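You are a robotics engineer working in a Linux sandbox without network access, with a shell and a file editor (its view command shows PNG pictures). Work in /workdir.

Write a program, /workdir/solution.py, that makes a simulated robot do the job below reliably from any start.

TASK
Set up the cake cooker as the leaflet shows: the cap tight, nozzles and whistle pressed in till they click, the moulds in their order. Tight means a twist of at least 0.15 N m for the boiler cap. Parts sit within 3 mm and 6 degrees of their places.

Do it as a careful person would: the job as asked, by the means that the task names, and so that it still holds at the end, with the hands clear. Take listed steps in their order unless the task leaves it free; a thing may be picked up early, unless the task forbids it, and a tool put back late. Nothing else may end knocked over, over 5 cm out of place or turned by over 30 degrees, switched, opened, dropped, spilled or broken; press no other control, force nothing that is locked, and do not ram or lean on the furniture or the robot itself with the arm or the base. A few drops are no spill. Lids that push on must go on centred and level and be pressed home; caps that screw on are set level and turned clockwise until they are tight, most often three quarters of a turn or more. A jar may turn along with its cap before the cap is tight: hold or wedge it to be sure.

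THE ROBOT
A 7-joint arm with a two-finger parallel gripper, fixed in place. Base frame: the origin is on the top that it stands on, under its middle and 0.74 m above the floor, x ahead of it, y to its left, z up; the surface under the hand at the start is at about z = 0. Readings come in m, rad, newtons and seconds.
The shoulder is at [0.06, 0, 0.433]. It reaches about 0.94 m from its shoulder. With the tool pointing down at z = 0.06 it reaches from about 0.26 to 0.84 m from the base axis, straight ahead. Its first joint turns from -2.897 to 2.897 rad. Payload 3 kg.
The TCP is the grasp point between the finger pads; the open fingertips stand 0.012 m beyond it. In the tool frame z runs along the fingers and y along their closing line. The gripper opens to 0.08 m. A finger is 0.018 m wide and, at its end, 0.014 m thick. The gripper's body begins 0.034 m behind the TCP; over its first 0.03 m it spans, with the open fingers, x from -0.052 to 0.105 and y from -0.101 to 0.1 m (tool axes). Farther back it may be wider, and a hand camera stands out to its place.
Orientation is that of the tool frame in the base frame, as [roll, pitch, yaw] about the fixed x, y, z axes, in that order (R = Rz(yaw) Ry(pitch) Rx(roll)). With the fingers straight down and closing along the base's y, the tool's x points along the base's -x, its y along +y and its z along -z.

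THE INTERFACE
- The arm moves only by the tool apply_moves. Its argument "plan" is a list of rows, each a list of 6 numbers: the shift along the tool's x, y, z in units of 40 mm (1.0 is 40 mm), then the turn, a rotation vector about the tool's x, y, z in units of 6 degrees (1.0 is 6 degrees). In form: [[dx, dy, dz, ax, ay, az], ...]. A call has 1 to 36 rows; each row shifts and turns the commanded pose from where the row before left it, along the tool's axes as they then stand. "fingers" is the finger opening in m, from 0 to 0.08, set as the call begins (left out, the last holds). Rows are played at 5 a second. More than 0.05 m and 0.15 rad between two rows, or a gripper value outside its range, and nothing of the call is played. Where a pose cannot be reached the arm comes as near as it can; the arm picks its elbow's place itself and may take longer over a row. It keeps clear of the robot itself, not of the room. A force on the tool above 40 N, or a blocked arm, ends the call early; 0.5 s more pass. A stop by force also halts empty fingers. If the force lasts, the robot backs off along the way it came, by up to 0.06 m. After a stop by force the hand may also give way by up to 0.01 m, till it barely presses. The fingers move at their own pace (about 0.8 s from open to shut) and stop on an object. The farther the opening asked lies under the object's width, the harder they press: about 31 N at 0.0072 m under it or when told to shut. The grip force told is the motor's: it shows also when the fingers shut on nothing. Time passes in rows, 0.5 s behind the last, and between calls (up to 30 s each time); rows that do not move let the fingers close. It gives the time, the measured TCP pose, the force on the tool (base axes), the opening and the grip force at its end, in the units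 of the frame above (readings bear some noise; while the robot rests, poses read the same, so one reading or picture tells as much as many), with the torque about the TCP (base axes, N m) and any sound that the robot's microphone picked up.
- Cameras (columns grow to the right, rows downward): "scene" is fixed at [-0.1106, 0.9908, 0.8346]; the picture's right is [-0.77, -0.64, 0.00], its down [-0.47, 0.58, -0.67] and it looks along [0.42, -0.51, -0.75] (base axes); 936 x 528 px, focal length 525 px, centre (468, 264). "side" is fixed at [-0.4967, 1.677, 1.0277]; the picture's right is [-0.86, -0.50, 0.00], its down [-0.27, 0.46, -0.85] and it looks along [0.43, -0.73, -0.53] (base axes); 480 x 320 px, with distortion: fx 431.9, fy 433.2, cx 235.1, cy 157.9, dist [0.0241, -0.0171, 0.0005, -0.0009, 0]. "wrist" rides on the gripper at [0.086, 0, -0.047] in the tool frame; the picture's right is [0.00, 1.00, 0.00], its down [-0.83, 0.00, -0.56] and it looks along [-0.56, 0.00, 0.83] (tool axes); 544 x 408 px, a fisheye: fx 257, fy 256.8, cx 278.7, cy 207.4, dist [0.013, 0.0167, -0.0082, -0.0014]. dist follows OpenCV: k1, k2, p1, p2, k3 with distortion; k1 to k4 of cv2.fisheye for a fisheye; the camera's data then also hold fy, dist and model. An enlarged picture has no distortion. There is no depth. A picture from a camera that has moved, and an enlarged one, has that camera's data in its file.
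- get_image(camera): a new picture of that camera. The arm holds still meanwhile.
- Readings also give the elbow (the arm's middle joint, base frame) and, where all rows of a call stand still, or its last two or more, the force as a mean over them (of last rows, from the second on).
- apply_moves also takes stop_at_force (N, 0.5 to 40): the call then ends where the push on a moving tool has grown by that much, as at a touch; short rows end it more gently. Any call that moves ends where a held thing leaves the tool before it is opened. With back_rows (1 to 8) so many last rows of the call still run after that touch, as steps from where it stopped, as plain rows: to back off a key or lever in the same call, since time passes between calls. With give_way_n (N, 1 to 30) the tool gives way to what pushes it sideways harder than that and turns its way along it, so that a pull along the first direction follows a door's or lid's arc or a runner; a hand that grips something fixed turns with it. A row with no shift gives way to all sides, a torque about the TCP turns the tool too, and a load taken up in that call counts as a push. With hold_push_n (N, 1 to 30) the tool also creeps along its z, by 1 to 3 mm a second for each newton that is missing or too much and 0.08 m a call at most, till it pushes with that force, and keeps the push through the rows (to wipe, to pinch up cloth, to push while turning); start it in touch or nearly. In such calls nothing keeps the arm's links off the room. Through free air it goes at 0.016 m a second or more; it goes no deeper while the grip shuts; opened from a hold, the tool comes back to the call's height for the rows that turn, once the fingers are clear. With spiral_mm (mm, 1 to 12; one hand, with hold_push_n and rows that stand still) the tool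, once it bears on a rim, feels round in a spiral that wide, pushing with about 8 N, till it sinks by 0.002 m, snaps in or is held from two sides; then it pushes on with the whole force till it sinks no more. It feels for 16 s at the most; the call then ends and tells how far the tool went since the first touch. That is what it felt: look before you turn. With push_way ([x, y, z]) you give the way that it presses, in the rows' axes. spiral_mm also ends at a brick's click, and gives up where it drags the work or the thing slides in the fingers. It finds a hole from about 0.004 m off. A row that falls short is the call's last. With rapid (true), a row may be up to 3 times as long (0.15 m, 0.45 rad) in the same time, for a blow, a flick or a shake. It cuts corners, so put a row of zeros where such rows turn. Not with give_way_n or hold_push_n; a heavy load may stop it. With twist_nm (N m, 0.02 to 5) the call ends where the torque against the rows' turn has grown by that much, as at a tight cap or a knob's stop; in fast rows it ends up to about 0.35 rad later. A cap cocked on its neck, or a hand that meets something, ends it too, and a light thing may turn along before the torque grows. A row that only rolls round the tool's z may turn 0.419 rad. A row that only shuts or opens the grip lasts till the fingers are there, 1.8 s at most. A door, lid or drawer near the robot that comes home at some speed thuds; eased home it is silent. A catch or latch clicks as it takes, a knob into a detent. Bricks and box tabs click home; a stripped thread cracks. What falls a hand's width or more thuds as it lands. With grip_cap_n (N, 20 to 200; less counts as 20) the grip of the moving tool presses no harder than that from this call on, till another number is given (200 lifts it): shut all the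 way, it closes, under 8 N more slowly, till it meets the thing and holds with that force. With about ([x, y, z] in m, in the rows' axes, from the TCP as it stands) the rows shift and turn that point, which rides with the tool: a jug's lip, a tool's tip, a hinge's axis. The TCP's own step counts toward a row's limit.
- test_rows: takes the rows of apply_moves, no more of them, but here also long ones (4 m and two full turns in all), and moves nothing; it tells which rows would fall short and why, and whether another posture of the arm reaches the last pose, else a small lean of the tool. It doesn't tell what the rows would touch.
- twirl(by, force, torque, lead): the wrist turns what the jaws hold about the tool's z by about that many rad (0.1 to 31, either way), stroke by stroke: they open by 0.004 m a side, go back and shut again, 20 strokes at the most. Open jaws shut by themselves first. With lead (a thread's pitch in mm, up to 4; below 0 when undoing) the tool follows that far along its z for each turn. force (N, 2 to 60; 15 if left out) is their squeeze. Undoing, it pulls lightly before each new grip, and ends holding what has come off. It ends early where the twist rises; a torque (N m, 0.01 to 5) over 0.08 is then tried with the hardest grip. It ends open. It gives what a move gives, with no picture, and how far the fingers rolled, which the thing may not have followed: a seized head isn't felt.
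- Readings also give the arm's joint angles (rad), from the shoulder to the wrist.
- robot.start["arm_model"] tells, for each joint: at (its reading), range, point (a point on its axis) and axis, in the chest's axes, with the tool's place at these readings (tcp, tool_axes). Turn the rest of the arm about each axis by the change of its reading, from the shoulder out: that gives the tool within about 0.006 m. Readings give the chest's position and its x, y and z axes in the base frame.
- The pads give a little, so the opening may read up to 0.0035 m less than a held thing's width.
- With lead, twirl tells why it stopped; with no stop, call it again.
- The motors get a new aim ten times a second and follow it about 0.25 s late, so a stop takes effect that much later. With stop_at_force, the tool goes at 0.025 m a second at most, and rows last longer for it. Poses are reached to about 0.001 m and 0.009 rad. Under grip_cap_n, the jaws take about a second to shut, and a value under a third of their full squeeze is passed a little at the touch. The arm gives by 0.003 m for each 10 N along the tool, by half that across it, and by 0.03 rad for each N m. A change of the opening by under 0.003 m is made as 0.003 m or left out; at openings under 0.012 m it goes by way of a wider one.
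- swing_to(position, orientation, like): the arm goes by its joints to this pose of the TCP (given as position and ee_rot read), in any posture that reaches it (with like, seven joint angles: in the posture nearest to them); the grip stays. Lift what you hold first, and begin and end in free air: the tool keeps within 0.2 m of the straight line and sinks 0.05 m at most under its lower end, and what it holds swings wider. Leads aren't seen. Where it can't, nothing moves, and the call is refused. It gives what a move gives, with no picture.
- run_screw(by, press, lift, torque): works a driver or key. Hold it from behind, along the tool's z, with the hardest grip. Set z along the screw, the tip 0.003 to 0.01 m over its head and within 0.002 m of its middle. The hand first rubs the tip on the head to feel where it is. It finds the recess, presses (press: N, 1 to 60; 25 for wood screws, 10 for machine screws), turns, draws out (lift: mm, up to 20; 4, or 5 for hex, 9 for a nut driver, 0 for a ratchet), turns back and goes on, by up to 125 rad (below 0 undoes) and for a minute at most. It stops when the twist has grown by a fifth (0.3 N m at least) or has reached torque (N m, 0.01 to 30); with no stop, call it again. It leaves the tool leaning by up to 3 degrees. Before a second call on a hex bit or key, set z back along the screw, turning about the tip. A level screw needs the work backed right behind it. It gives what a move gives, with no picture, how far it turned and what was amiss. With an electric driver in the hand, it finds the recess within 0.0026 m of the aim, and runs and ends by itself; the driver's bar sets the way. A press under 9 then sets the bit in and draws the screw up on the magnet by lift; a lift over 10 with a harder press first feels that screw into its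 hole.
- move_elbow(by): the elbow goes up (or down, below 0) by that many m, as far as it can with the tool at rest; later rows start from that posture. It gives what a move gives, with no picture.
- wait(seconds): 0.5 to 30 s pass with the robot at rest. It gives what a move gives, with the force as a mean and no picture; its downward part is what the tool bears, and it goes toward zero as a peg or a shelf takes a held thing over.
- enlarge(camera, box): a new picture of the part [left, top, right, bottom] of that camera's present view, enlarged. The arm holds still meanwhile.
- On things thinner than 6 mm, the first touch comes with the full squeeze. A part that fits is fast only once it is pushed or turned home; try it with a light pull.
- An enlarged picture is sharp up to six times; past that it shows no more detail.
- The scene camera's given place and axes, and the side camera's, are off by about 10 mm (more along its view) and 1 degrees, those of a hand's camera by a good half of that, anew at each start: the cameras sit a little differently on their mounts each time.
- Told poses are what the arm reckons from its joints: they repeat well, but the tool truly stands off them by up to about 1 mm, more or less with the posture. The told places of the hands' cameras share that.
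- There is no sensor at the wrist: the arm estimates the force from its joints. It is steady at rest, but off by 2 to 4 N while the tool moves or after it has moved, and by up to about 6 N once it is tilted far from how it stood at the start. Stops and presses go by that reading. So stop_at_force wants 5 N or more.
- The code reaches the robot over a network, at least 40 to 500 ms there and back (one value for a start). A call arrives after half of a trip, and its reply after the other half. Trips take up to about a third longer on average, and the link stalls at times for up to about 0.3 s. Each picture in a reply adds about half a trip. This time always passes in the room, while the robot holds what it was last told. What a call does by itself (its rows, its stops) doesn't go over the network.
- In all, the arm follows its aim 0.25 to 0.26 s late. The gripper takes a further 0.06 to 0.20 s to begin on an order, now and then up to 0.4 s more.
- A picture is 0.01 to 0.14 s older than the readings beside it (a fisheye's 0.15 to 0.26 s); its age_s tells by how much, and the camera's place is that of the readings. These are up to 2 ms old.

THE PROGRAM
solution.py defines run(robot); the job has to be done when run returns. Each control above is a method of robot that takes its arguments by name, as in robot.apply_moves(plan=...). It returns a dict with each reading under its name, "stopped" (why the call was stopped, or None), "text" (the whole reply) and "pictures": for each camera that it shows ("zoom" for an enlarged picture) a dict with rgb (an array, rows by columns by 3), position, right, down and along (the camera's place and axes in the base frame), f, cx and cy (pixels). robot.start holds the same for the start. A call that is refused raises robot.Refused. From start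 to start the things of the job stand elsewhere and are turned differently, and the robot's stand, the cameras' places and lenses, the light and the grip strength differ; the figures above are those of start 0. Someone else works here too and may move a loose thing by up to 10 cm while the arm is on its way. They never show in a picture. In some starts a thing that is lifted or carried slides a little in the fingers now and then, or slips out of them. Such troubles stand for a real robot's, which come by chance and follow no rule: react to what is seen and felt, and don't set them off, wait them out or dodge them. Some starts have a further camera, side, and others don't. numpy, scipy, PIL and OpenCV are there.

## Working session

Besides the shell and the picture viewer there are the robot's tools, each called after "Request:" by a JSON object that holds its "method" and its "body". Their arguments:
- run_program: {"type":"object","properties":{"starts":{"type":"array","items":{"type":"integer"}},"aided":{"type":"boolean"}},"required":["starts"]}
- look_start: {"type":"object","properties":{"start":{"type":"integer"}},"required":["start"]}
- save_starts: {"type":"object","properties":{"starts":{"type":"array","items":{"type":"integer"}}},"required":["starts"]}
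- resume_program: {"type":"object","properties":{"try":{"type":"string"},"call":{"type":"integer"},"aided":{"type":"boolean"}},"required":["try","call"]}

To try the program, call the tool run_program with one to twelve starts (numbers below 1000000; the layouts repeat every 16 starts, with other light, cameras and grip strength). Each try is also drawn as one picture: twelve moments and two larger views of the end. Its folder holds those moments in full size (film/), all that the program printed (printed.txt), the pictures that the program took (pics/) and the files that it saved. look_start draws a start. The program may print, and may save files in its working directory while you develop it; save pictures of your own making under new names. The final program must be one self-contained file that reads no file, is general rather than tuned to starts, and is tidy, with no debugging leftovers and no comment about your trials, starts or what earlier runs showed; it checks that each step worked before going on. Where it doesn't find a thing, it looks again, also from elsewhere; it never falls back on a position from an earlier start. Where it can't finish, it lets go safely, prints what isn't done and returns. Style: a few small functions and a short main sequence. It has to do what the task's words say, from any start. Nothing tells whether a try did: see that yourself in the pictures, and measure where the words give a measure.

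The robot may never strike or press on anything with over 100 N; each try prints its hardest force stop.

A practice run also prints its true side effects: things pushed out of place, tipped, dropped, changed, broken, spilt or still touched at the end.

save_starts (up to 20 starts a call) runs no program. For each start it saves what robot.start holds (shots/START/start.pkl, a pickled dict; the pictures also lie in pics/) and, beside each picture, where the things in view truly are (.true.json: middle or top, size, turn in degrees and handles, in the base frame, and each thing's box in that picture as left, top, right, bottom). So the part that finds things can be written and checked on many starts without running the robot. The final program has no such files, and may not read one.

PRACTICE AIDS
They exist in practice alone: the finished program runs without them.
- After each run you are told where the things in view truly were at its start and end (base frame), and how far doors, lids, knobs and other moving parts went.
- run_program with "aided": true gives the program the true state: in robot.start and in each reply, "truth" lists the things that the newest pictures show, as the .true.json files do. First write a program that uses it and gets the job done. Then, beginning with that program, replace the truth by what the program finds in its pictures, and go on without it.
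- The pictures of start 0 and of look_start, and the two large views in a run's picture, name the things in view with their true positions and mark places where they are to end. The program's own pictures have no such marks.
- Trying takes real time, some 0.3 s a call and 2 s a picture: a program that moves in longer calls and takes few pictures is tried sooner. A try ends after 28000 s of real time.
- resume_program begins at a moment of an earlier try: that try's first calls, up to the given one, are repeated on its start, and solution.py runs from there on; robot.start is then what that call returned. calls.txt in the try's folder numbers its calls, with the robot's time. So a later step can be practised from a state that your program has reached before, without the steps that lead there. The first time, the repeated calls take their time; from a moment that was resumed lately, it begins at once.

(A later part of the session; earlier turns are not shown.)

```bash
cd /workdir; grep -v '^      \. ' runs/010_start0/printed.txt | cut -c1-200 | head -120
```

```text
   boiler [0.2728 0.4126 0.    ] -90.0 0.53
   leaflet [0.4848 0.4035 0.    ] -89.4 0.55
   board [ 0.3133  0.7036 -0.    ] -90.1 0.46
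   tray [0.3108 0.1179 0.    ] 89.8 0.65
   lens [ 3.4  3.3 -7.8] [ 0.04 -0.3  -0.17] [0.271  0.4104 0.    ]
   have green mould [0.3811 0.1202 0.0385] 0 0.85
   have whistle [0.3962 0.7811 0.0587] 0 0.84
   have pusher [0.2785 0.7316 0.0506] 0 0.84
   have lid [0.2509 0.1197 0.0229] 0 0.82
   have yellow mould [0.3967 0.3703 0.0343] 0 0.8
   have lid [0.2507 0.1998 0.0226] 0 0.79
   have lid [0.2505 0.0396 0.0217] 0 0.76
   have nozzle [0.1726 0.7478 0.0223] 0 0.75
   have pink mould [0.3811 0.04   0.0385] 0 0.72
   have cap [0.2939 0.5816 0.0195] 0 0.71
   have nozzle [0.1644 0.8182 0.0224] 0 0.7
   have nozzle [0.1922 0.5966 0.0243] 0 0.67
   STEP cap cpu 12
   plan cap 0.33 [ 1.19  0.63  0.03 -0.03  0.35 -0.09] [ 0.91  0.42  0.11 -0.27  0.22 -0.89] best 0.33
   examine cap [-0.3  -1.35  2.25] tilt 0.0 0.0 belief 0.83
   examine cap [ 0.22  0.8  -1.16] tilt 0.2 1.2 belief 0.8
   boiler [-0.66  0.4   0.97] 0.46
   lowered [-0.4 -0.7  4.5]
   examine cap [ 0.25  0.09 -1.47] tilt 0.4 1.2 belief 0.74
   boiler [-0.23 -0.54 -2.19] 0.34
   lowered [ 0.3  0.5 11. ]
   examine cap [ 0.03 -0.23  0.65] tilt 0.1 1.9 belief 0.81
   boiler [ 0.29 -1.68  1.98] 0.51
   lowered [ 0.2 -0.3  4. ]
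   examine cap [ 0.24  0.06 -0.91] tilt 0.3 1.4 belief 0.67
   boiler [ 0.4  -2.97  0.07] 0.53
   lowered [ 0.2 -0.4  3.5]
   examine cap [-0.   -1.5   6.38] tilt 0.0 1.3 belief 0.84
   NOT IN PLACE
   STEP whistle cpu 14
   plan whistle 1.15 [ 1.16  0.85  0.1  -0.04 -0.52  0.07] [ 1.08  0.55  0.17  0.01 -0.52 -0.02] best 1.15
   examine whistle [-0.58 -1.46  0.33] tilt 0.0 0.0 belief 0.82
   examine whistle [ 0.04 -0.07  0.35] tilt 0.4 0.7 belief 0.8
   boiler [-0.61 -1.59 -0.4 ] 0.57
   lowered [0.  0.5 1.4]
   pressed [0.  0.6 0.1] snap
   examine whistle [0.24 0.74 0.06] tilt 0.0 0.2 belief 0.89
   STEP pusher cpu 15
   plan pusher 0.07 [ 1.28  0.76  0.09 -0.   -0.17  0.  ] [ 1.01  0.48  0.16  0.02 -0.17 -0.1 ] best 0.07
   examine pusher [-0.22 -0.93  1.04] tilt 0.0 0.0 belief 0.85
   examine pusher [0.08 0.14 0.42] tilt 0.5 1.0 belief 0.66
   boiler [-0.05  0.41  0.72] 0.63
   lowered [ 0.1  0.3 -0.1]
   examine pusher [ 0.27 -0.3  -0.58] tilt 0.0 0.1 belief 0.76
   STEP nozzle cpu 16
   plan nozzle 0.05 [ 1.35  0.61  0.04 -0.17  0.04 -1.33] [ 1.21  0.51  0.12 -0.17  0.05 -1.29] best 0.05
   examine nozzle [0.02 0.85 0.29] tilt 0.0 0.0 belief 0.91
   examine nozzle [0.52 0.3  0.19] tilt 0.4 0.1 belief 0.79
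   boiler [ 0.49  1.11 -0.16] 0.43
   lowered [-0.2  0.5 10.6]
   examine nozzle [0.15 0.2  0.3 ] tilt 0.1 0.9 belief 0.81
   boiler [-0.17 -0.16 -0.08] 0.43
   lowered [0.2 0.2 9.6]
   pressed [0.2 0.2 0.1] snap
   examine nozzle [ 0.55 -0.41  0.64] tilt 0.0 0.3 belief 0.9
   STEP nozzle cpu 17
   plan nozzle 0.08 [ 1.42  0.76  0.04 -0.02 -0.17  0.14] [ 1.16  0.44  0.12 -0.04 -0.17  0.22] best 0.08
   examine nozzle [ 0.96 -1.09  2.26] tilt 0.0 0.0 belief 0.88
   examine nozzle [ 0.63  0.09 -0.12] tilt 0.5 0.5 belief 0.73
   boiler [-0.36 -0.88 -0.07] 0.58
   lowered [0.7 0.5 8.4]
   pressed [ 0.7  0.7 -0.8] snap
   examine nozzle [0.08 0.32 0.08] tilt 0.0 0.3 belief 0.89
   STEP nozzle cpu 18
   plan nozzle 0.99 [ 1.44  0.82  0.04 -0.08 -0.52 -2.98] [ 1.08  0.37  0.12 -0.45 -0.27 -2.12] best 0.98
   examine nozzle [ 0.83 -1.61  1.8 ] tilt 0.0 0.0 belief 0.86
   examine nozzle [0.21 0.74 0.56] tilt 0.3 0.9 belief 0.79
   boiler [0.03 1.13 0.31] 0.48
   lowered [-0.4  0.1  7. ]
   pressed [-0.2  0.1 -0.6] snap
   examine nozzle [ 0.24 -0.25  0.75] tilt 0.0 0.3 belief 0.83
   STEP green mould cpu 19
   plan green mould 0.02 [ 0.36  0.34  0.06 -0.    0.   -0.75] [ 1.21  0.51  0.16  0.   -0.   -1.12] best 0.02
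   examine green mould [-0.71 -0.7   0.76] tilt 0.0 0.0 belief 0.73
   examine green mould [ 0.59  0.12 -0.25] tilt 0.4 0.4 belief 0.84
   boiler [ 0.91 -0.56 -0.05] 0.58
   lowered [ 0.7 -0.  -0. ]
   examine green mould [ 0.59 -0.02  0.13] tilt 0.0 0.3 belief 0.89
   STEP pink mould cpu 20
   plan pink mould 0.07 [0.12 0.32 0.06 0.1  0.15 0.59] [1.16 0.44 0.16 0.04 0.17 0.22] best 0.07
   examine pink mould [-1.19  0.07  0.81] tilt 0.0 0.0 belief 0.9
   examine pink mould [ 0.34  0.05 -0.13] tilt 0.4 0.5 belief 0.84
   boiler [-0.21  0.02 -0.09] 0.47
   lowered [0.2 0.5 0.2]
   examine pink mould [0.21 0.3  0.42] tilt 0.0 0.1 belief 0.89
   STEP yellow mould cpu 21
   plan yellow mould 0.08 [ 0.83  0.5   0.06 -0.   -0.   -2.16] [ 1.08  0.38  0.16  0.   -0.   -0.55] best 0.08
   examine yellow mould [0.15 0.41 0.9 ] tilt 0.0 0.0 belief 0.9
   examine yellow mould [ 0.27  0.64 -0.44] tilt 0.3 0.3 belief 0.86
   boiler [ 0.16 -0.1  -0.3 ] 0.41
   lowered [ 0.5 -0.2 -0. ]
   examine yellow mould [ 0.78 -0.61  0.56] tilt 0.0 0.1 belief 0.91
   STEP lid cpu 22
   plan lid 0.96 [ 0.81  0.28  0.04 -0.02  0.17 -0.13] [1.21 0.51 0.2  0.02 0.17 0.1 ] best 0.96
   examine lid [0.   0.3  0.39] tilt 0.0 0.0 belief 0.89
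   examine lid [ 0.47 -0.63 -7.78] tilt 0.7 0.4 belief 0.81
   boiler [-0.3   0.34 -0.05] 0.47
   examine lid [0.05 0.2  0.34] tilt 0.4 0.6 belief 0.85
   boiler [ 0.17 -0.01  0.21] 0.54
   lowered [0.2 0.1 0.9]
   examine lid [-0.02 -0.37  0.33] tilt 0.0 0.5 belief 0.88
   STEP lid cpu 24
   plan lid 0.68 [ 0.56  0.23  0.04 -0.01  0.35 -0.02] [1.16 0.44 0.2  0.02 0.35 0.05] best 0.68
   examine lid [-0.03  0.58 -0.02] tilt 0.0 0.0 belief 0.93
   examine lid [ 0.09 -0.05  0.09] tilt 0.4 0.5 belief 0.74
   boiler [0.06 0.03 0.16] 0.48
   lowered [-0.2  0.2  0.6]
   examine lid [-0.12 -0.04  0.26] tilt 0.0 0.2 belief 0.91
   STEP lid cpu 25
   plan lid 1.19 [ 0.2   0.19  0.04 -0.02  0.52 -0.03] [ 1.08  0.38  0.2  -0.27  0.45 -0.55] best 1.19
   examine lid [0.59 0.76 0.86] tilt 0.0 0.0 belief 0.9
   examine lid [ 0.1  -0.04  0.72] tilt 0.3 0.6 belief 0.84
   boiler [0.03 0.56 0.4 ] 0.35
   lowered [-0.   0.   0.2]
   examine lid [ 0.16 -0.11 -0.58] tilt 0.0 0.3 belief 0.9
```

```bash
cd /workdir; f=runs/010_start0/printed.txt; sed -n '/plan cap/,/STEP whistle/p' $f | sed 's/ q=\[[^]]*\]//; s/the force on the tool changed.*//' | cut -c1-170 | tail -42; sed -n '/plan lid 0.96/,/lowered/p' $f | sed 's/ q=\[[^]]*\]//; s/the force on the tool changed.*//' | cut -c1-170 | head -20
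```

```text
      . t=70.2 n=3  p=[0.2932, 0.5806, 0.055] F=[-0.7, -1.0, 2.3] T=[0.27, -0.06, -0.25] w=0.0471 
      . t=71.4 n=3  p=[0.294, 0.5797, 0.0554] F=[-1.1, -0.4, 1.3] T=[0.12, 0.03, -0.23] w=0.0471 
      . t=72.6 n=3  p=[0.2931, 0.5805, 0.0552] F=[-1.3, -0.7, 1.1] T=[0.21, -0.01, -0.15] w=0.0471 
      . t=74.4 n=6 {'stop_at_force': 8} p=[0.2938, 0.5809, 0.0299] F=[-0.4, 0.6, 2.6] T=[0.16, -0.06, -0.05] w=0.0471 
      . t=75.7 n=3  p=[0.2941, 0.5802, 0.0306] F=[-0.8, -0.3, 1.9] T=[0.31, -0.14, -0.09] w=0.0471 
      . t=76.9 n=3  p=[0.2939, 0.5801, 0.0304] F=[-0.8, -0.3, 2.0] T=[0.31, -0.13, -0.1] w=0.0471 
      . t=78.5 n=3 {'fingers': 0.0} p=[0.2934, 0.5798, 0.0295] F=[-1.1, -0.5, 2.3] T=[0.37, -0.27, 0.0] w=0.0359 
      . t=79.7 n=3  p=[0.2934, 0.5796, 0.0593] F=[-1.2, -1.6, 1.5] T=[0.37, -0.1, 0.0] w=0.0359 
      . t=81.0 n=3  p=[0.2936, 0.5797, 0.138] F=[-0.3, -1.2, 0.5] T=[0.29, -0.04, -0.23] w=0.0359 
      . t=83.0 n=7  p=[0.314, 0.3308, 0.1366] F=[-0.4, -0.7, 0.8] T=[0.31, 0.02, -0.02] w=0.0359 
      . t=84.1 n=2  p=[0.3156, 0.3303, 0.1331] F=[-0.2, -0.6, 1.2] T=[0.23, 0.03, -0.12] w=0.0359 
   examine cap [ 0.22  0.8  -1.16] tilt 0.2 1.2 belief 0.8
   boiler [-0.66  0.4   0.97] 0.46
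      . t=85.8 n=3  p=[0.3144, 0.3292, 0.1216] F=[-0.2, -0.6, 2.4] T=[0.35, 0.08, -0.05] w=0.0359 
      . t=87.6 n=9 {'stop_at_force': 7} p=[0.3139, 0.3287, 0.1134] F=[0.4, -2.4, 2.4] T=[0.39, 0.09, 0.02] w=0.0359 {'stopped': 'stopped in row 6: 
   lowered [-0.4 -0.7  4.5]
      . t=88.7 n=2  p=[0.3144, 0.3301, 0.1343] F=[-0.1, -0.4, 0.3] T=[0.17, 0.18, -0.18] w=0.0359 
   examine cap [ 0.25  0.09 -1.47] tilt 0.4 1.2 belief 0.74
   boiler [-0.23 -0.54 -2.19] 0.34
      . t=90.5 n=3  p=[0.3145, 0.3288, 0.1207] F=[0.1, -1.3, 1.4] T=[0.21, -0.05, 0.02] w=0.0359 
      . t=91.7 n=9 {'stop_at_force': 7} p=[0.3146, 0.3293, 0.1191] F=[0.7, -0.7, 2.3] T=[0.25, 0.05, -0.05] w=0.0359 {'stopped': 'stopped in row 3: 
   lowered [ 0.3  0.5 11. ]
      . t=92.7 n=2  p=[0.314, 0.3282, 0.1326] F=[-0.5, -0.1, 0.5] T=[0.2, -0.13, -0.04] w=0.0359 
   examine cap [ 0.03 -0.23  0.65] tilt 0.1 1.9 belief 0.81
   boiler [ 0.29 -1.68  1.98] 0.51
      . t=94.5 n=3  p=[0.3134, 0.3264, 0.1231] F=[-0.4, -0.7, 2.1] T=[0.32, -0.07, -0.02] w=0.0359 
      . t=95.7 n=3  p=[0.3124, 0.3259, 0.1221] F=[-0.3, -1.2, 1.2] T=[0.31, 0.0, 0.01] w=0.0359 
      . t=97.0 n=3  p=[0.3132, 0.326, 0.1222] F=[-0.3, -1.4, 0.9] T=[0.35, -0.12, -0.05] w=0.0359 
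      . t=98.9 n=9 {'stop_at_force': 7} p=[0.3132, 0.3259, 0.1134] F=[0.1, -2.3, 1.0] T=[0.4, 0.03, -0.11] w=0.0359 {'stopped': 'stopped in row 6: 
   lowered [ 0.2 -0.3  4. ]
      . t=99.9 n=2  p=[0.3127, 0.3265, 0.1354] F=[0.6, -0.9, 0.8] T=[0.24, 0.06, -0.07] w=0.0359 
   examine cap [ 0.24  0.06 -0.91] tilt 0.3 1.4 belief 0.67
   boiler [ 0.4  -2.97  0.07] 0.53
      . t=101.7 n=3  p=[0.3127, 0.3224, 0.1228] F=[-0.8, -1.7, 0.9] T=[0.42, -0.02, -0.04] w=0.0359 
      . t=102.9 n=3  p=[0.3127, 0.3226, 0.1236] F=[-0.9, -1.8, 0.7] T=[0.32, 0.04, -0.08] w=0.0359 
      . t=104.8 n=9 {'stop_at_force': 7} p=[0.3127, 0.3222, 0.1138] F=[-0.5, 0.7, -1.3] T=[0.15, 0.0, 0.01] w=0.0359 {'stopped': 'stopped in row 6: 
   lowered [ 0.2 -0.4  3.5]
      . t=106.2 n=3 {'fingers': 0.0459} p=[0.3119, 0.3229, 0.1137] F=[-0.7, -0.5, 1.1] T=[0.16, -0.02, -0.05] w=0.046 
      . t=107.4 n=3  p=[0.3124, 0.3226, 0.1744] F=[0.4, -0.7, 0.5] T=[0.22, -0.01, -0.01] w=0.046 
   examine cap [-0.   -1.5   6.38] tilt 0.0 1.3 belief 0.84
   NOT IN PLACE
   STEP whistle cpu 14
   plan lid 0.96 [ 0.81  0.28  0.04 -0.02  0.17 -0.13] [1.21 0.51 0.2  0.02 0.17 0.1 ] best 0.96
      . t=385.9 n=3 {'fingers': 0.025} p=[0.2367, 0.3298, 0.2185] F=[-1.1, -0.7, -0.1] T=[0.34, -0.04, -0.15] w=0.0247 
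      . t=388.0 n=7  p=[0.2498, 0.2001, 0.2042] F=[-1.0, -1.2, 0.3] T=[0.38, -0.1, -0.14] w=0.0247 
      . t=389.5 n=4  p=[0.2509, 0.1996, 0.1075] F=[-1.2, -1.6, 1.9] T=[0.29, -0.19, -0.15] w=0.0247 
   examine lid [0.   0.3  0.39] tilt 0.0 0.0 belief 0.89
      . t=390.8 n=2  p=[0.2509, 0.1999, 0.0684] F=[-0.7, -1.4, 0.6] T=[0.33, -0.02, -0.14] w=0.0247 
      . t=392.0 n=3  p=[0.2511, 0.2001, 0.0685] F=[-0.7, -1.5, 0.7] T=[0.34, 0.0, -0.14] w=0.0247 
      . t=393.8 n=6 {'stop_at_force': 8} p=[0.2509, 0.2002, 0.0427] F=[-0.6, -1.2, 1.9] T=[0.25, -0.01, -0.13] w=0.0247 
      . t=395.0 n=3  p=[0.2513, 0.2002, 0.0438] F=[-0.8, -1.8, 1.4] T=[0.33, -0.02, -0.13] w=0.0247 
      . t=396.3 n=3  p=[0.2502, 0.1993, 0.0438] F=[-0.7, -1.6, 1.3] T=[0.28, 0.02, -0.16] w=0.0247 
      . t=397.6 n=3  p=[0.2508, 0.2003, 0.0433] F=[-0.3, -1.5, 1.1] T=[0.32, 0.13, -0.14] w=0.0247 
      . t=399.3 n=3 {'fingers': 0.0} p=[0.2508, 0.2003, 0.0432] F=[-0.5, -1.0, 1.0] T=[0.28, 0.06, -0.17] w=0.0138 
      . t=400.5 n=3  p=[0.2505, 0.2008, 0.0726] F=[-0.9, -1.7, 0.6] T=[0.34, -0.11, -0.08] w=0.0138 
      . t=402.4 n=5  p=[0.2513, 0.2002, 0.2298] F=[-1.1, -0.8, -0.5] T=[0.27, -0.14, -0.19] w=0.0135 
      . t=404.8 n=9  p=[0.2409, 0.4815, 0.2302] F=[0.0, -1.7, 1.4] T=[0.34, 0.09, -0.28] w=0.0135 
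      . t=406.0 n=2  p=[0.2418, 0.4809, 0.2262] F=[-0.3, -1.0, 0.9] T=[0.26, -0.08, -0.16] w=0.0135 
   examine lid [ 0.47 -0.63 -7.78] tilt 0.7 0.4 belief 0.81
   boiler [-0.3   0.34 -0.05] 0.47
      . t=407.7 n=2  p=[0.2399, 0.4818, 0.2326] F=[-2.0, -1.1, 0.2] T=[0.22, -0.2, -0.14] w=0.0135 
   examine lid [0.05 0.2  0.34] tilt 0.4 0.6 belief 0.85
```

View /workdir/runs/010_start0/film.png

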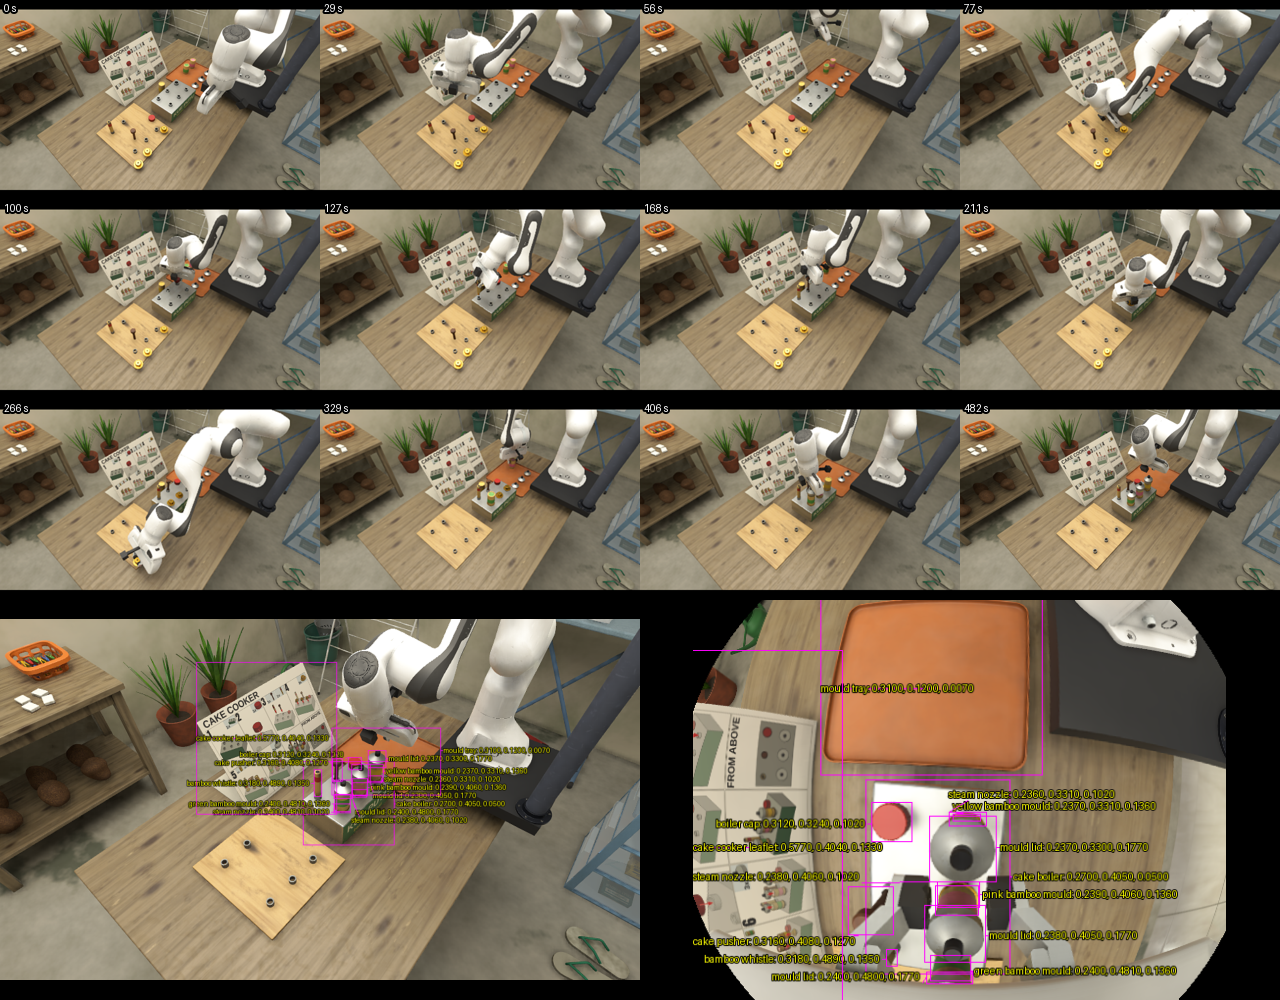

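```bash
cd /workdir && ls && ls src dev runs && wc -l src/*.py && cat dev/build.sh dev/log.py
```

```text
dev
pics
runs
shots
solution.py
src
start0
dev:
base.py
build.sh
cal.pkl
cal.py
handpic.py
lib.py
log.py
m.png
m2.png
meas.py
mont.py
prof.py
prof2.py
sheet0.png
sheet1.png
sheet2.png
sheet3.png
survey_probe.py
t1.py
t2.py
t3.py
t4.py
t5.py
t6.py
v1.py
v2.py
warp.py

runs:
002_start0
003_start0
004_start0
005_start3
006_start16
006_start18
006_start23
006_start24
006_start25
006_start28
006_start29
006_start36
007_start0
008_start0
009_start0
010_start0

src:
a_geometry.py
b_shapes.py
c_vision.py
d_search.py
e_arm.py
f_task.py
  242 src/a_geometry.py
  128 src/b_shapes.py
  247 src/c_vision.py
  134 src/d_search.py
  237 src/e_arm.py
  269 src/f_task.py
 1257 total
cd /workdir; cat src/*.py dev/log.py $1 > solution.py; python3 -m pyflakes solution.py 2>/dev/null; python3 -c "import solution"


import pickle, time
def log(*a):
    if a[0] == 'play':
        r = a[3]
        extra = {k: str(v)[:70] for k, v in r.items() if k not in ('t', 'position', 'ee_rot', 'wrist_force', 'torque', 'gripper_width', 'grip_force', 'text', 'pictures', 'truth', 'joint angles', 'elbow', 'chest position', 'chest axes', 'stops so far', 'mean force') and v and not k.startswith(('joints allow', 'stopped in'))}
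        print(f"      . t={r['t']} n={a[1]} {a[2] or ''} p={r['position']} F={r['wrist_force']} T={r['torque']} w={r['gripper_width']} q={np.round(r['joint angles'], 1).tolist()}", extra or '')
    else:
        print('  ', *a)


def flat(t):
    extra = [(m.kind, m.pose.p, m.pose.R) for m in t.shape.members[7:]] if t.kind == 'boiler' else None
    return (t.kind, t.pose.p, t.pose.R, extra)
def save(tag, table, views, before=None, after=None, screens=()):
    save.n = getattr(save, 'n', 0) + 1
    d = dict(tag=tag, lens=(table.lens.offset.p, table.lens.offset.R, table.lens.gains), views=[(v.picture, v.opening) for v in views],
             things=[flat(t) for t in table.things()], before=before and flat(before), after=after and flat(after), screens=[flat(t) for t in screens], tool=(table.arm.pose.p, table.arm.pose.R))
    pickle.dump(d, open(f'd{save.n:03d}_{tag}.pkl', 'wb'))
```

```bash
cd /workdir && cat src/a_geometry.py src/b_shapes.py
```

```text
"""Sets up the cake cooker as its leaflet shows.

Every part is a solid of revolution. The hand camera finds the parts by fitting their outlines
to its pictures; a small model of hand, arm and table picks grips that touch nothing else.
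Lengths are in metres, but the tables of sizes are in millimetres.
"""
import collections
import functools
import itertools

import cv2
import numpy as np
from scipy.spatial.transform import Rotation

MM = 0.001
UP = np.array([0.0, 0.0, 1.0])


class Trouble(Exception):
    """A step did not work out."""


# ---------------------------------------------------------------- geometry

def unit(v):
    return v / np.maximum(np.linalg.norm(v, axis=-1, keepdims=True), 1e-12)


def turn(vector):
    return Rotation.from_rotvec(vector).as_matrix()


def heading(yaw):
    return np.stack([np.cos(yaw), np.sin(yaw), np.zeros_like(yaw)], -1)


def angle_between(a, b):
    return np.degrees(np.arccos(np.clip(np.sum(a * b, -1), -1, 1)))


def frame_about(axis, toward):
    """Axes (as columns) with z along axis and x as near to toward as can be."""
    y = unit(np.cross(axis, toward + np.array([1e-7, 2e-7, 3e-7])))
    return np.stack([np.cross(y, axis), y, axis + 0 * y], -1)


class Pose:
    """A place and a set of axes (the columns of R)."""

    def __init__(self, p, R):
        self.p, self.R = np.array(p, float), np.array(R, float)

    def __matmul__(self, other):
        return Pose(self.out(other.p), self.R @ other.R)

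    def inverse(self):
        return Pose(-self.p @ self.R, self.R.T)

    def out(self, points):
        return points @ self.R.T + self.p

    def into(self, points):
        return (points - self.p) @ self.R

    def shifted(self, by):
        return Pose(self.p + by, self.R)

    @property
    def axis(self):
        return self.R[:, 2]


class Box:
    """A block between two corners (mm)."""

    def __init__(self, low, high):
        self.low, self.high = np.minimum(low, high) * MM, np.maximum(low, high) * MM
        self.middle = (self.low + self.high) / 2
        self.reach = np.linalg.norm(self.high - self.middle)

    def distance(self, points):
        d = np.abs(points - self.middle) - (self.high - self.middle)
        return np.linalg.norm(np.maximum(d, 0), axis=-1) + np.minimum(d.max(-1), 0)

    def hides(self, points, eye):
        ray = eye - points + 1e-9
        a, b = (self.low - points) / ray, (self.high - points) / ray
        enter, leave = np.minimum(a, b).max(-1), np.maximum(a, b).min(-1)
        return (leave > np.maximum(enter, MM / np.linalg.norm(ray, axis=-1))) & (enter < 1)

    def skin(self, step):
        """Points spread over the faces."""
        ticks = [np.linspace(a, b, int((b - a) / step) + 2) for a, b in zip(self.low, self.high)]
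        faces = [[t[[0, -1]] if i == across else t for i, t in enumerate(ticks)] for across in range(3)]
        return np.vstack([np.stack(np.meshgrid(*face), -1).reshape(-1, 3) for face in faces])

    def outline(self, eye):
        """Points on the rim of the top face, and the rim's direction there."""
        (x0, y0, _), (x1, y1, z) = self.low, self.high
        corners = np.array([[x0, y0, z], [x1, y0, z], [x1, y1, z], [x0, y1, z]])
        sides = np.roll(corners, -1, 0) - corners
        share = np.linspace(0.06, 0.94, 20)[:, None, None]
        return (corners + share * sides).reshape(-1, 3), np.tile(unit(sides), (20, 1))


class Lathe:
    """A solid of revolution about z, from its (radius, height) profile in mm.

    rings are the circles that show as edges; paint tells the colour of some circles on its skin.
    """
    CELL = 0.25 * MM
    BORDER = 0.06

    def __init__(self, profile, rings, paint=()):
        self.profile, self.rings = np.array(profile) * MM, np.array(rings) * MM
        self.paint = [(r * MM, h * MM, colour) for r, h, colour in paint]
        self.radius, self.height = self.profile.max(0)
        self.middle = UP * self.height / 2
        self.reach = np.hypot(self.radius, self.height / 2)
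        size = (np.array([self.height + 2 * self.BORDER, self.radius + self.BORDER]) / self.CELL)
        solid = np.zeros(size.astype(int), np.uint8)
        corners = np.round((self.profile + [0, self.BORDER]) / self.CELL).astype(np.int32)
        cv2.fillPoly(solid, [corners], 1)
        outside, inside = (cv2.distanceTransform(m, cv2.DIST_L2, 0) for m in (1 - solid, solid))
        self.field = (outside - np.maximum(inside - 1, 0)) * self.CELL

    def distance(self, points):
        row = ((points[..., 2] + self.BORDER) / self.CELL + 0.5).astype(int)
        column = (np.hypot(points[..., 0], points[..., 1]) / self.CELL + 0.5).astype(int)
        return self.field[row.clip(0, self.field.shape[0] - 1), column.clip(0, self.field.shape[1] - 1)]

    def hides(self, points, eye):
        ray = unit(eye - points)
        nearest = np.sum((self.middle - points) * ray, -1, keepdims=True)
        steps = np.maximum(nearest + np.arange(-self.reach, self.reach, MM), 0)
        return (self.distance(points[:, None] + ray[:, None] * steps[..., None]) < -0.2 * MM).any(1)

    def skin(self, step):
        stretches = [np.linspace(a, b, int(np.linalg.norm(b - a) / step) + 2)
                     for a, b in zip(self.profile, self.profile[1:])]
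        return np.vstack([circle(r, h, step)[0] for r, h in np.vstack(stretches)])

    def outline(self, eye):
        """The points on edges and flanks that show from eye, and the edges' directions there."""
        lines = [circle(r, h, 3 * MM) for r, h in self.rings]
        lines += [line for a, b in zip(self.profile, self.profile[1:]) for line in flanks(a, b, eye)]
        points, ways = (np.vstack(column) for column in zip(*lines))
        shown = ~self.hides(points, eye)
        return points[shown], ways[shown]

    def patches(self, eye):
        """The painted points that show from eye, and their colours."""
        circles = [circle(r, h, 8 * MM)[0] for r, h, _ in self.paint]
        colours = np.repeat([colour for _, _, colour in self.paint], [len(c) for c in circles])
        points = np.vstack(circles)
        facing = self.distance(points + 2 * MM * unit(eye - points)) - self.distance(points) > 0.7 * MM
        shown = facing & ~self.hides(points, eye)
        return points[shown], colours[shown]


def circle(radius, height, step):
    around = np.linspace(0, 2 * np.pi, max(8, int(2 * np.pi * radius / step)), endpoint=False)
    return radius * heading(around) + height * UP, heading(around + np.pi / 2)


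def flanks(start, end, eye):
    """The two lines along which a rising stretch of a profile turns away from eye."""
    (r0, h0), (dr, dh) = start, end - start
    if dh < 4 * MM:
        return []
    cosine = (r0 + dr / dh * (eye[2] - h0)) / max(np.hypot(eye[0], eye[1]), 1e-6)
    if abs(cosine) > 0.95:
        return []
    share = np.linspace(0.1, 0.9, max(2, int(dh * np.sqrt(1 - eye[2] ** 2 / (eye @ eye)) / (3 * MM))))[:, None]
    lines = []
    for side in (-1, 1):
        out = heading(np.arctan2(eye[1], eye[0]) + side * np.arccos(cosine))
        way = dr * out + dh * UP
        lines.append((r0 * out + h0 * UP + share * way, np.tile(unit(way), (len(share), 1))))
    return lines


class Thing:
    """A shape at a pose."""

    def __init__(self, kind, shape, pose):
        self.kind, self.shape, self.pose = kind, shape, pose

    def at(self, pose):
        return Thing(self.kind, self.shape, pose)

    @property
    def middle(self):
        return self.pose.out(self.shape.middle)

    @property
    def tilt(self):
        return angle_between(self.pose.axis, UP)

    def distance(self, points):
        return self.shape.distance(self.pose.into(points))

    def skin(self, step):
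        return self.pose.out(self.shape.skin(step))

    def hides(self, points, eye):
        ray = unit(eye - points)
        near = np.linalg.norm(np.cross(self.middle - points, ray), axis=-1) < self.shape.reach
        if near.any():
            near[near] = self.shape.hides(self.pose.into(points[near]), self.pose.into(eye))
        return near

    def outline(self, eye):
        points, ways = self.shape.outline(self.pose.into(eye))
        return self.pose.out(points), ways @ self.pose.R.T


class Group:
    """Things that make one rigid shape; paint is a list of (points in mm, colour)."""

    def __init__(self, members, paint=()):
        self.members, self.paint = list(members), paint
        self.middle = self.members[0].middle
        self.reach = max(np.linalg.norm(m.middle - self.middle) + m.shape.reach for m in self.members)

    def distance(self, points):
        return np.min([m.distance(points) for m in self.members], 0)

    def skin(self, step):
        return np.vstack([m.skin(step) for m in self.members])

    def hides(self, points, eye):
        return np.any([m.hides(points, eye) for m in self.members], 0)

    def outline(self, eye):
        points, ways = (np.vstack(column) for column in zip(*(m.outline(eye) for m in self.members)))
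        shown = ~self.hides(points + MM * unit(eye - points), eye)
        return points[shown], ways[shown]

    def patches(self, eye):
        return (np.vstack([points for points, _ in self.paint]) * MM,
                np.repeat([colour for _, colour in self.paint], [len(points) for points, _ in self.paint]))


# ---------------------------------------------------------------- what the things look like

RED, GREEN, PINK, YELLOW, BRASS, WOOD, BROWN, DARK, GREY, ORANGE, PINE = (1 << bit for bit in range(11))
TINTED = RED | GREEN | PINK | YELLOW | BRASS | WOOD | BROWN | ORANGE | PINE


def mould(colour, band):
    return Lathe([(0, 18), (15, 18), (15, 0), (20, 0), (20, 68), (15, 68), (15, 66), (0, 66)],
                 [(19.9, 0), (20.2, 16), (20.2, 42), (19.9, 68), (15, 68)],
                 [(4, 66, colour), (10, 66, colour), (20.3, 22, band), (20.3, 36, band), (20, 55, WOOD)])


def socket(outer, inner, chamfer, height, floor):
    mouth = [(inner + chamfer, height), (inner, height - chamfer)][:2 if chamfer else 1]
    return Lathe([(0, 0), (outer, 0), (outer, height), *mouth, (inner, floor), (0, floor)],
                 [(outer, 0), (outer, height), *mouth])


SHAPES = {
    "cap": Lathe([(0, 15), (15.5, 15), (15.5, 0), (18.4, 0), (18.4, 17), (17.4, 18), (0, 18)],
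                 [(15.5, 0), (18.4, 0), (18.4, 17), (17.4, 18)],
                 [(6, 18, RED), (13, 18, RED), (18.4, 9, RED | BROWN), (8, 15, RED | BROWN)]),
    "pusher": Lathe([(0, 0), (4.5, 0), (5.5, 1), (5.5, 70), (11, 70), (13, 72), (13, 82), (11, 84), (0, 84)],
                    [(5.5, 0.5), (12.9, 72), (12.9, 82), (11, 84)],
                    [(5.5, h, BROWN) for h in (10, 25, 40, 55)] + [(13, 77, BROWN), (6, 84, BROWN)]),
    "whistle": Lathe([(0, 0), (5, 0), (6, 1), (6, 18), (9, 18), (9, 100), (0, 100)],
                     [(9, 18), (9.3, 70), (9.3, 88), (9, 100), (5.5, 100.3)],
                     [(9.3, 76, RED), (9.3, 79, RED), (9.3, 82, RED), (9, 45, WOOD), (2, 100.3, DARK | GREY)]),
    "nozzle": Lathe([(0, 0), (5, 0), (6, 1), (6, 12), (21.7, 12), (21.7, 15), (14.1, 15), (14.1, 28),
                     (12.1, 30), (0, 30)],
                    [(6, 1), (21.7, 12), (21.7, 15), (14.1, 15), (14.1, 28), (12.1, 30), (3, 30.3)],
                    [(18, 15, BRASS), (14.1, 22, BRASS), (8, 30, BRASS), (14, 12, BRASS)]),
    "lid": Lathe([(0, 13), (22, 13), (22, 0), (23.8, 0), (23.8, 14), (7.5, 24), (7.5, 35.5), (6, 37), (0, 37)],
                 [(23.8, 0), (23.8, 14), (7.5, 24), (7.5, 35.5)],
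                 [(19, 17, GREY), (12, 21.3, GREY), (7.5, 30, DARK), (3, 37, DARK | GREY), (10, 13, GREY | DARK)]),
    "green mould": mould(GREEN, GREEN),
    "pink mould": mould(PINK, PINK),
    "yellow mould": mould(YELLOW, YELLOW | BRASS),
}

# For each part: its telling colour, where on its axis that shows (standing, toppled),
# and the tilts (degrees) at which the part can come to rest, the likelier ones first.
MARKS = {
    "cap": (RED, 16, 9, [(0,), (180, 90)]),
    "whistle": (RED, 79, 79, [(0,), (90,)]),
    "pusher": (BROWN, 80, 77, [(0,), (84, 180)]),
    "nozzle": (BRASS, 20, 16, [(0, 35), (120, 180)]),
    "green mould": (GREEN, 66, 29, [(0,), (90, 180)]),
    "pink mould": (PINK, 66, 29, [(0,), (90, 180)]),
    "yellow mould": (YELLOW, 66, 29, [(0,), (90, 180)]),
    "lid": (GREY | DARK, 20, 16, [(0,), (90, 128)]),
}

# For each part: its width between the fingers, and how far down its axis the fingertips may go.
HOLDS = {"cap": (36.8, 3), "whistle": (18, 72), "pusher": (26, 66), "nozzle": (28.2, 16.5), "lid": (15, 25.5),
         "green mould": (40, 44), "pink mould": (40, 44), "yellow mould": (40, 44)}


def member(shape, x=0, y=0, z=0, R=np.eye(3)):
    return Thing("member", shape, Pose(np.array([x, y, z]) * MM, R))


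def spread(xs, ys, z):
    return np.array([(x, y, z) for x in xs for y in ys], float)


def around(x, y, z):
    """Points just outside a rectangle."""
    return np.vstack([spread([-x, x], [-0.6 * y, 0, 0.6 * y], z), spread([-0.6 * x, 0, 0.6 * x], [-y, y], z)])


# The boiler's x runs from left to right as the leaflet shows it, its y to the back.
BOILER_TOP, SOCKET_TOP = 85, 99
NECK, PUSHER_SOCKET, WHISTLE_SOCKET = (80, 44), (-5, 46), (-85, 46)
NOZZLE_SOCKETS = [(-75, -32), (0, -32), (75, -32)]
BOILER = Group([member(Box((-119.5, -74.5, 0), (119.5, 74.5, BOILER_TOP))),
                member(socket(13.9, 10.9, 0, 14, 1), *NECK, BOILER_TOP)]
               + [member(socket(10.9, 6.5, 1.5, 14, 1), *at, BOILER_TOP)
                  for at in [PUSHER_SOCKET, WHISTLE_SOCKET, *NOZZLE_SOCKETS]],
               [(spread([-105, -40, 40, 105], [-60, 5, 62], BOILER_TOP), GREY),
                (around(140, 95, BOILER_TOP), TINTED)])

BOARD = Group([member(Box((-140, -150, 0), (140, 150, 9)))]
              + [member(socket(9.7, 6.5, 1, 16, 0), *at, 9)
                 for at in [(-80, -85), (0, -85), (80, -85), (0, 85), (-80, 85)]],
              [(spread([-120, -40, 40, 120], [-130, 0, 130], 9), PINE), (around(160, 170, 9), ~PINE)])

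TRAY = Group([member(Box((-139, -149, 0), (139, 149, 4)))],
             [(spread([-120, -40, 40, 120], [-130, 0, 130], 4), ORANGE), (around(160, 170, 4), ~ORANGE)])

# The leaflet's face leans back from its foot; on the face, x runs to the right and y upwards.
FACE = Pose([0, 0, 0.002], turn([np.radians(62), 0, 0]))
LEAFLET = Group([Thing("member", Box((-210, 0, -3), (210, 300, 0)), FACE),
                 member(Box((-210, 30, 0), (210, 193, 3))), member(Box((-100, 110, 0), (100, 150, 200)))],
                [(FACE.out(spread([-195, -104, 0, 104, 195], [18, 130, 285], 0) * MM) / MM, GREY),
                 (spread([-190, -95, 0, 95, 190], [-20], 0), TINTED),
                 (spread([-235, 235], [10, 50], 0), TINTED)])

FURNISHINGS = {"boiler": BOILER, "leaflet": LEAFLET, "board": BOARD, "tray": TRAY}

ROBOT_STAND = member(Box((-195, -150, 0), (160, 222, 100)))

# The leaflet's steps. Each part has its place on the boiler, where its foot ends up (mm), how far it
# slides down to there, and whether it clicks home.
Step = collections.namedtuple("Step", "kind place height depth clicks")
STEPS = [Step("cap", NECK, 90, 9, False),
         Step("whistle", WHISTLE_SOCKET, 85, 14, True),
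         Step("pusher", PUSHER_SOCKET, 85, 14, False),
         *(Step("nozzle", place, 87, 12, True) for place in NOZZLE_SOCKETS),
         *(Step(f"{colour} mould", place, 102, 15, False)
           for colour, place in zip(("green", "pink", "yellow"), NOZZLE_SOCKETS)),
         *(Step("lid", place, 157, 13, False) for place in NOZZLE_SOCKETS)]


HAND_BODY = Box((-21, -103, -34), (21, 103, -70))
HAND = [HAND_BODY, Box((-30, -103, -70), (30, 103, -125)), Box((-53, -18, -44), (-26, 18, -83)),
        member(Box((-14, -17, -14), (14, 17, 14)), 96, 0, -71, turn([0, -0.6, 0])),
        member(Box((-32, -8, -6), (32, 8, 6)), 58, 0, -86, turn([0, -0.42, 0])),
        Box((-46, -90, -108), (46, 90, -160)), Box((-48, -48, -160), (48, 48, -280))]


@functools.cache
def finger_boxes(opening_mm):
    half, steps = opening_mm / 2, [(12, -8, 9, 14), (-8, -20, 10, 21), (-20, -34, 10.5, 26)]
    return [Box((-wide, side * half, z0), (wide, side * (half + thick), z1))
            for side in (-1, 1) for z0, z1, wide, thick in steps]
```

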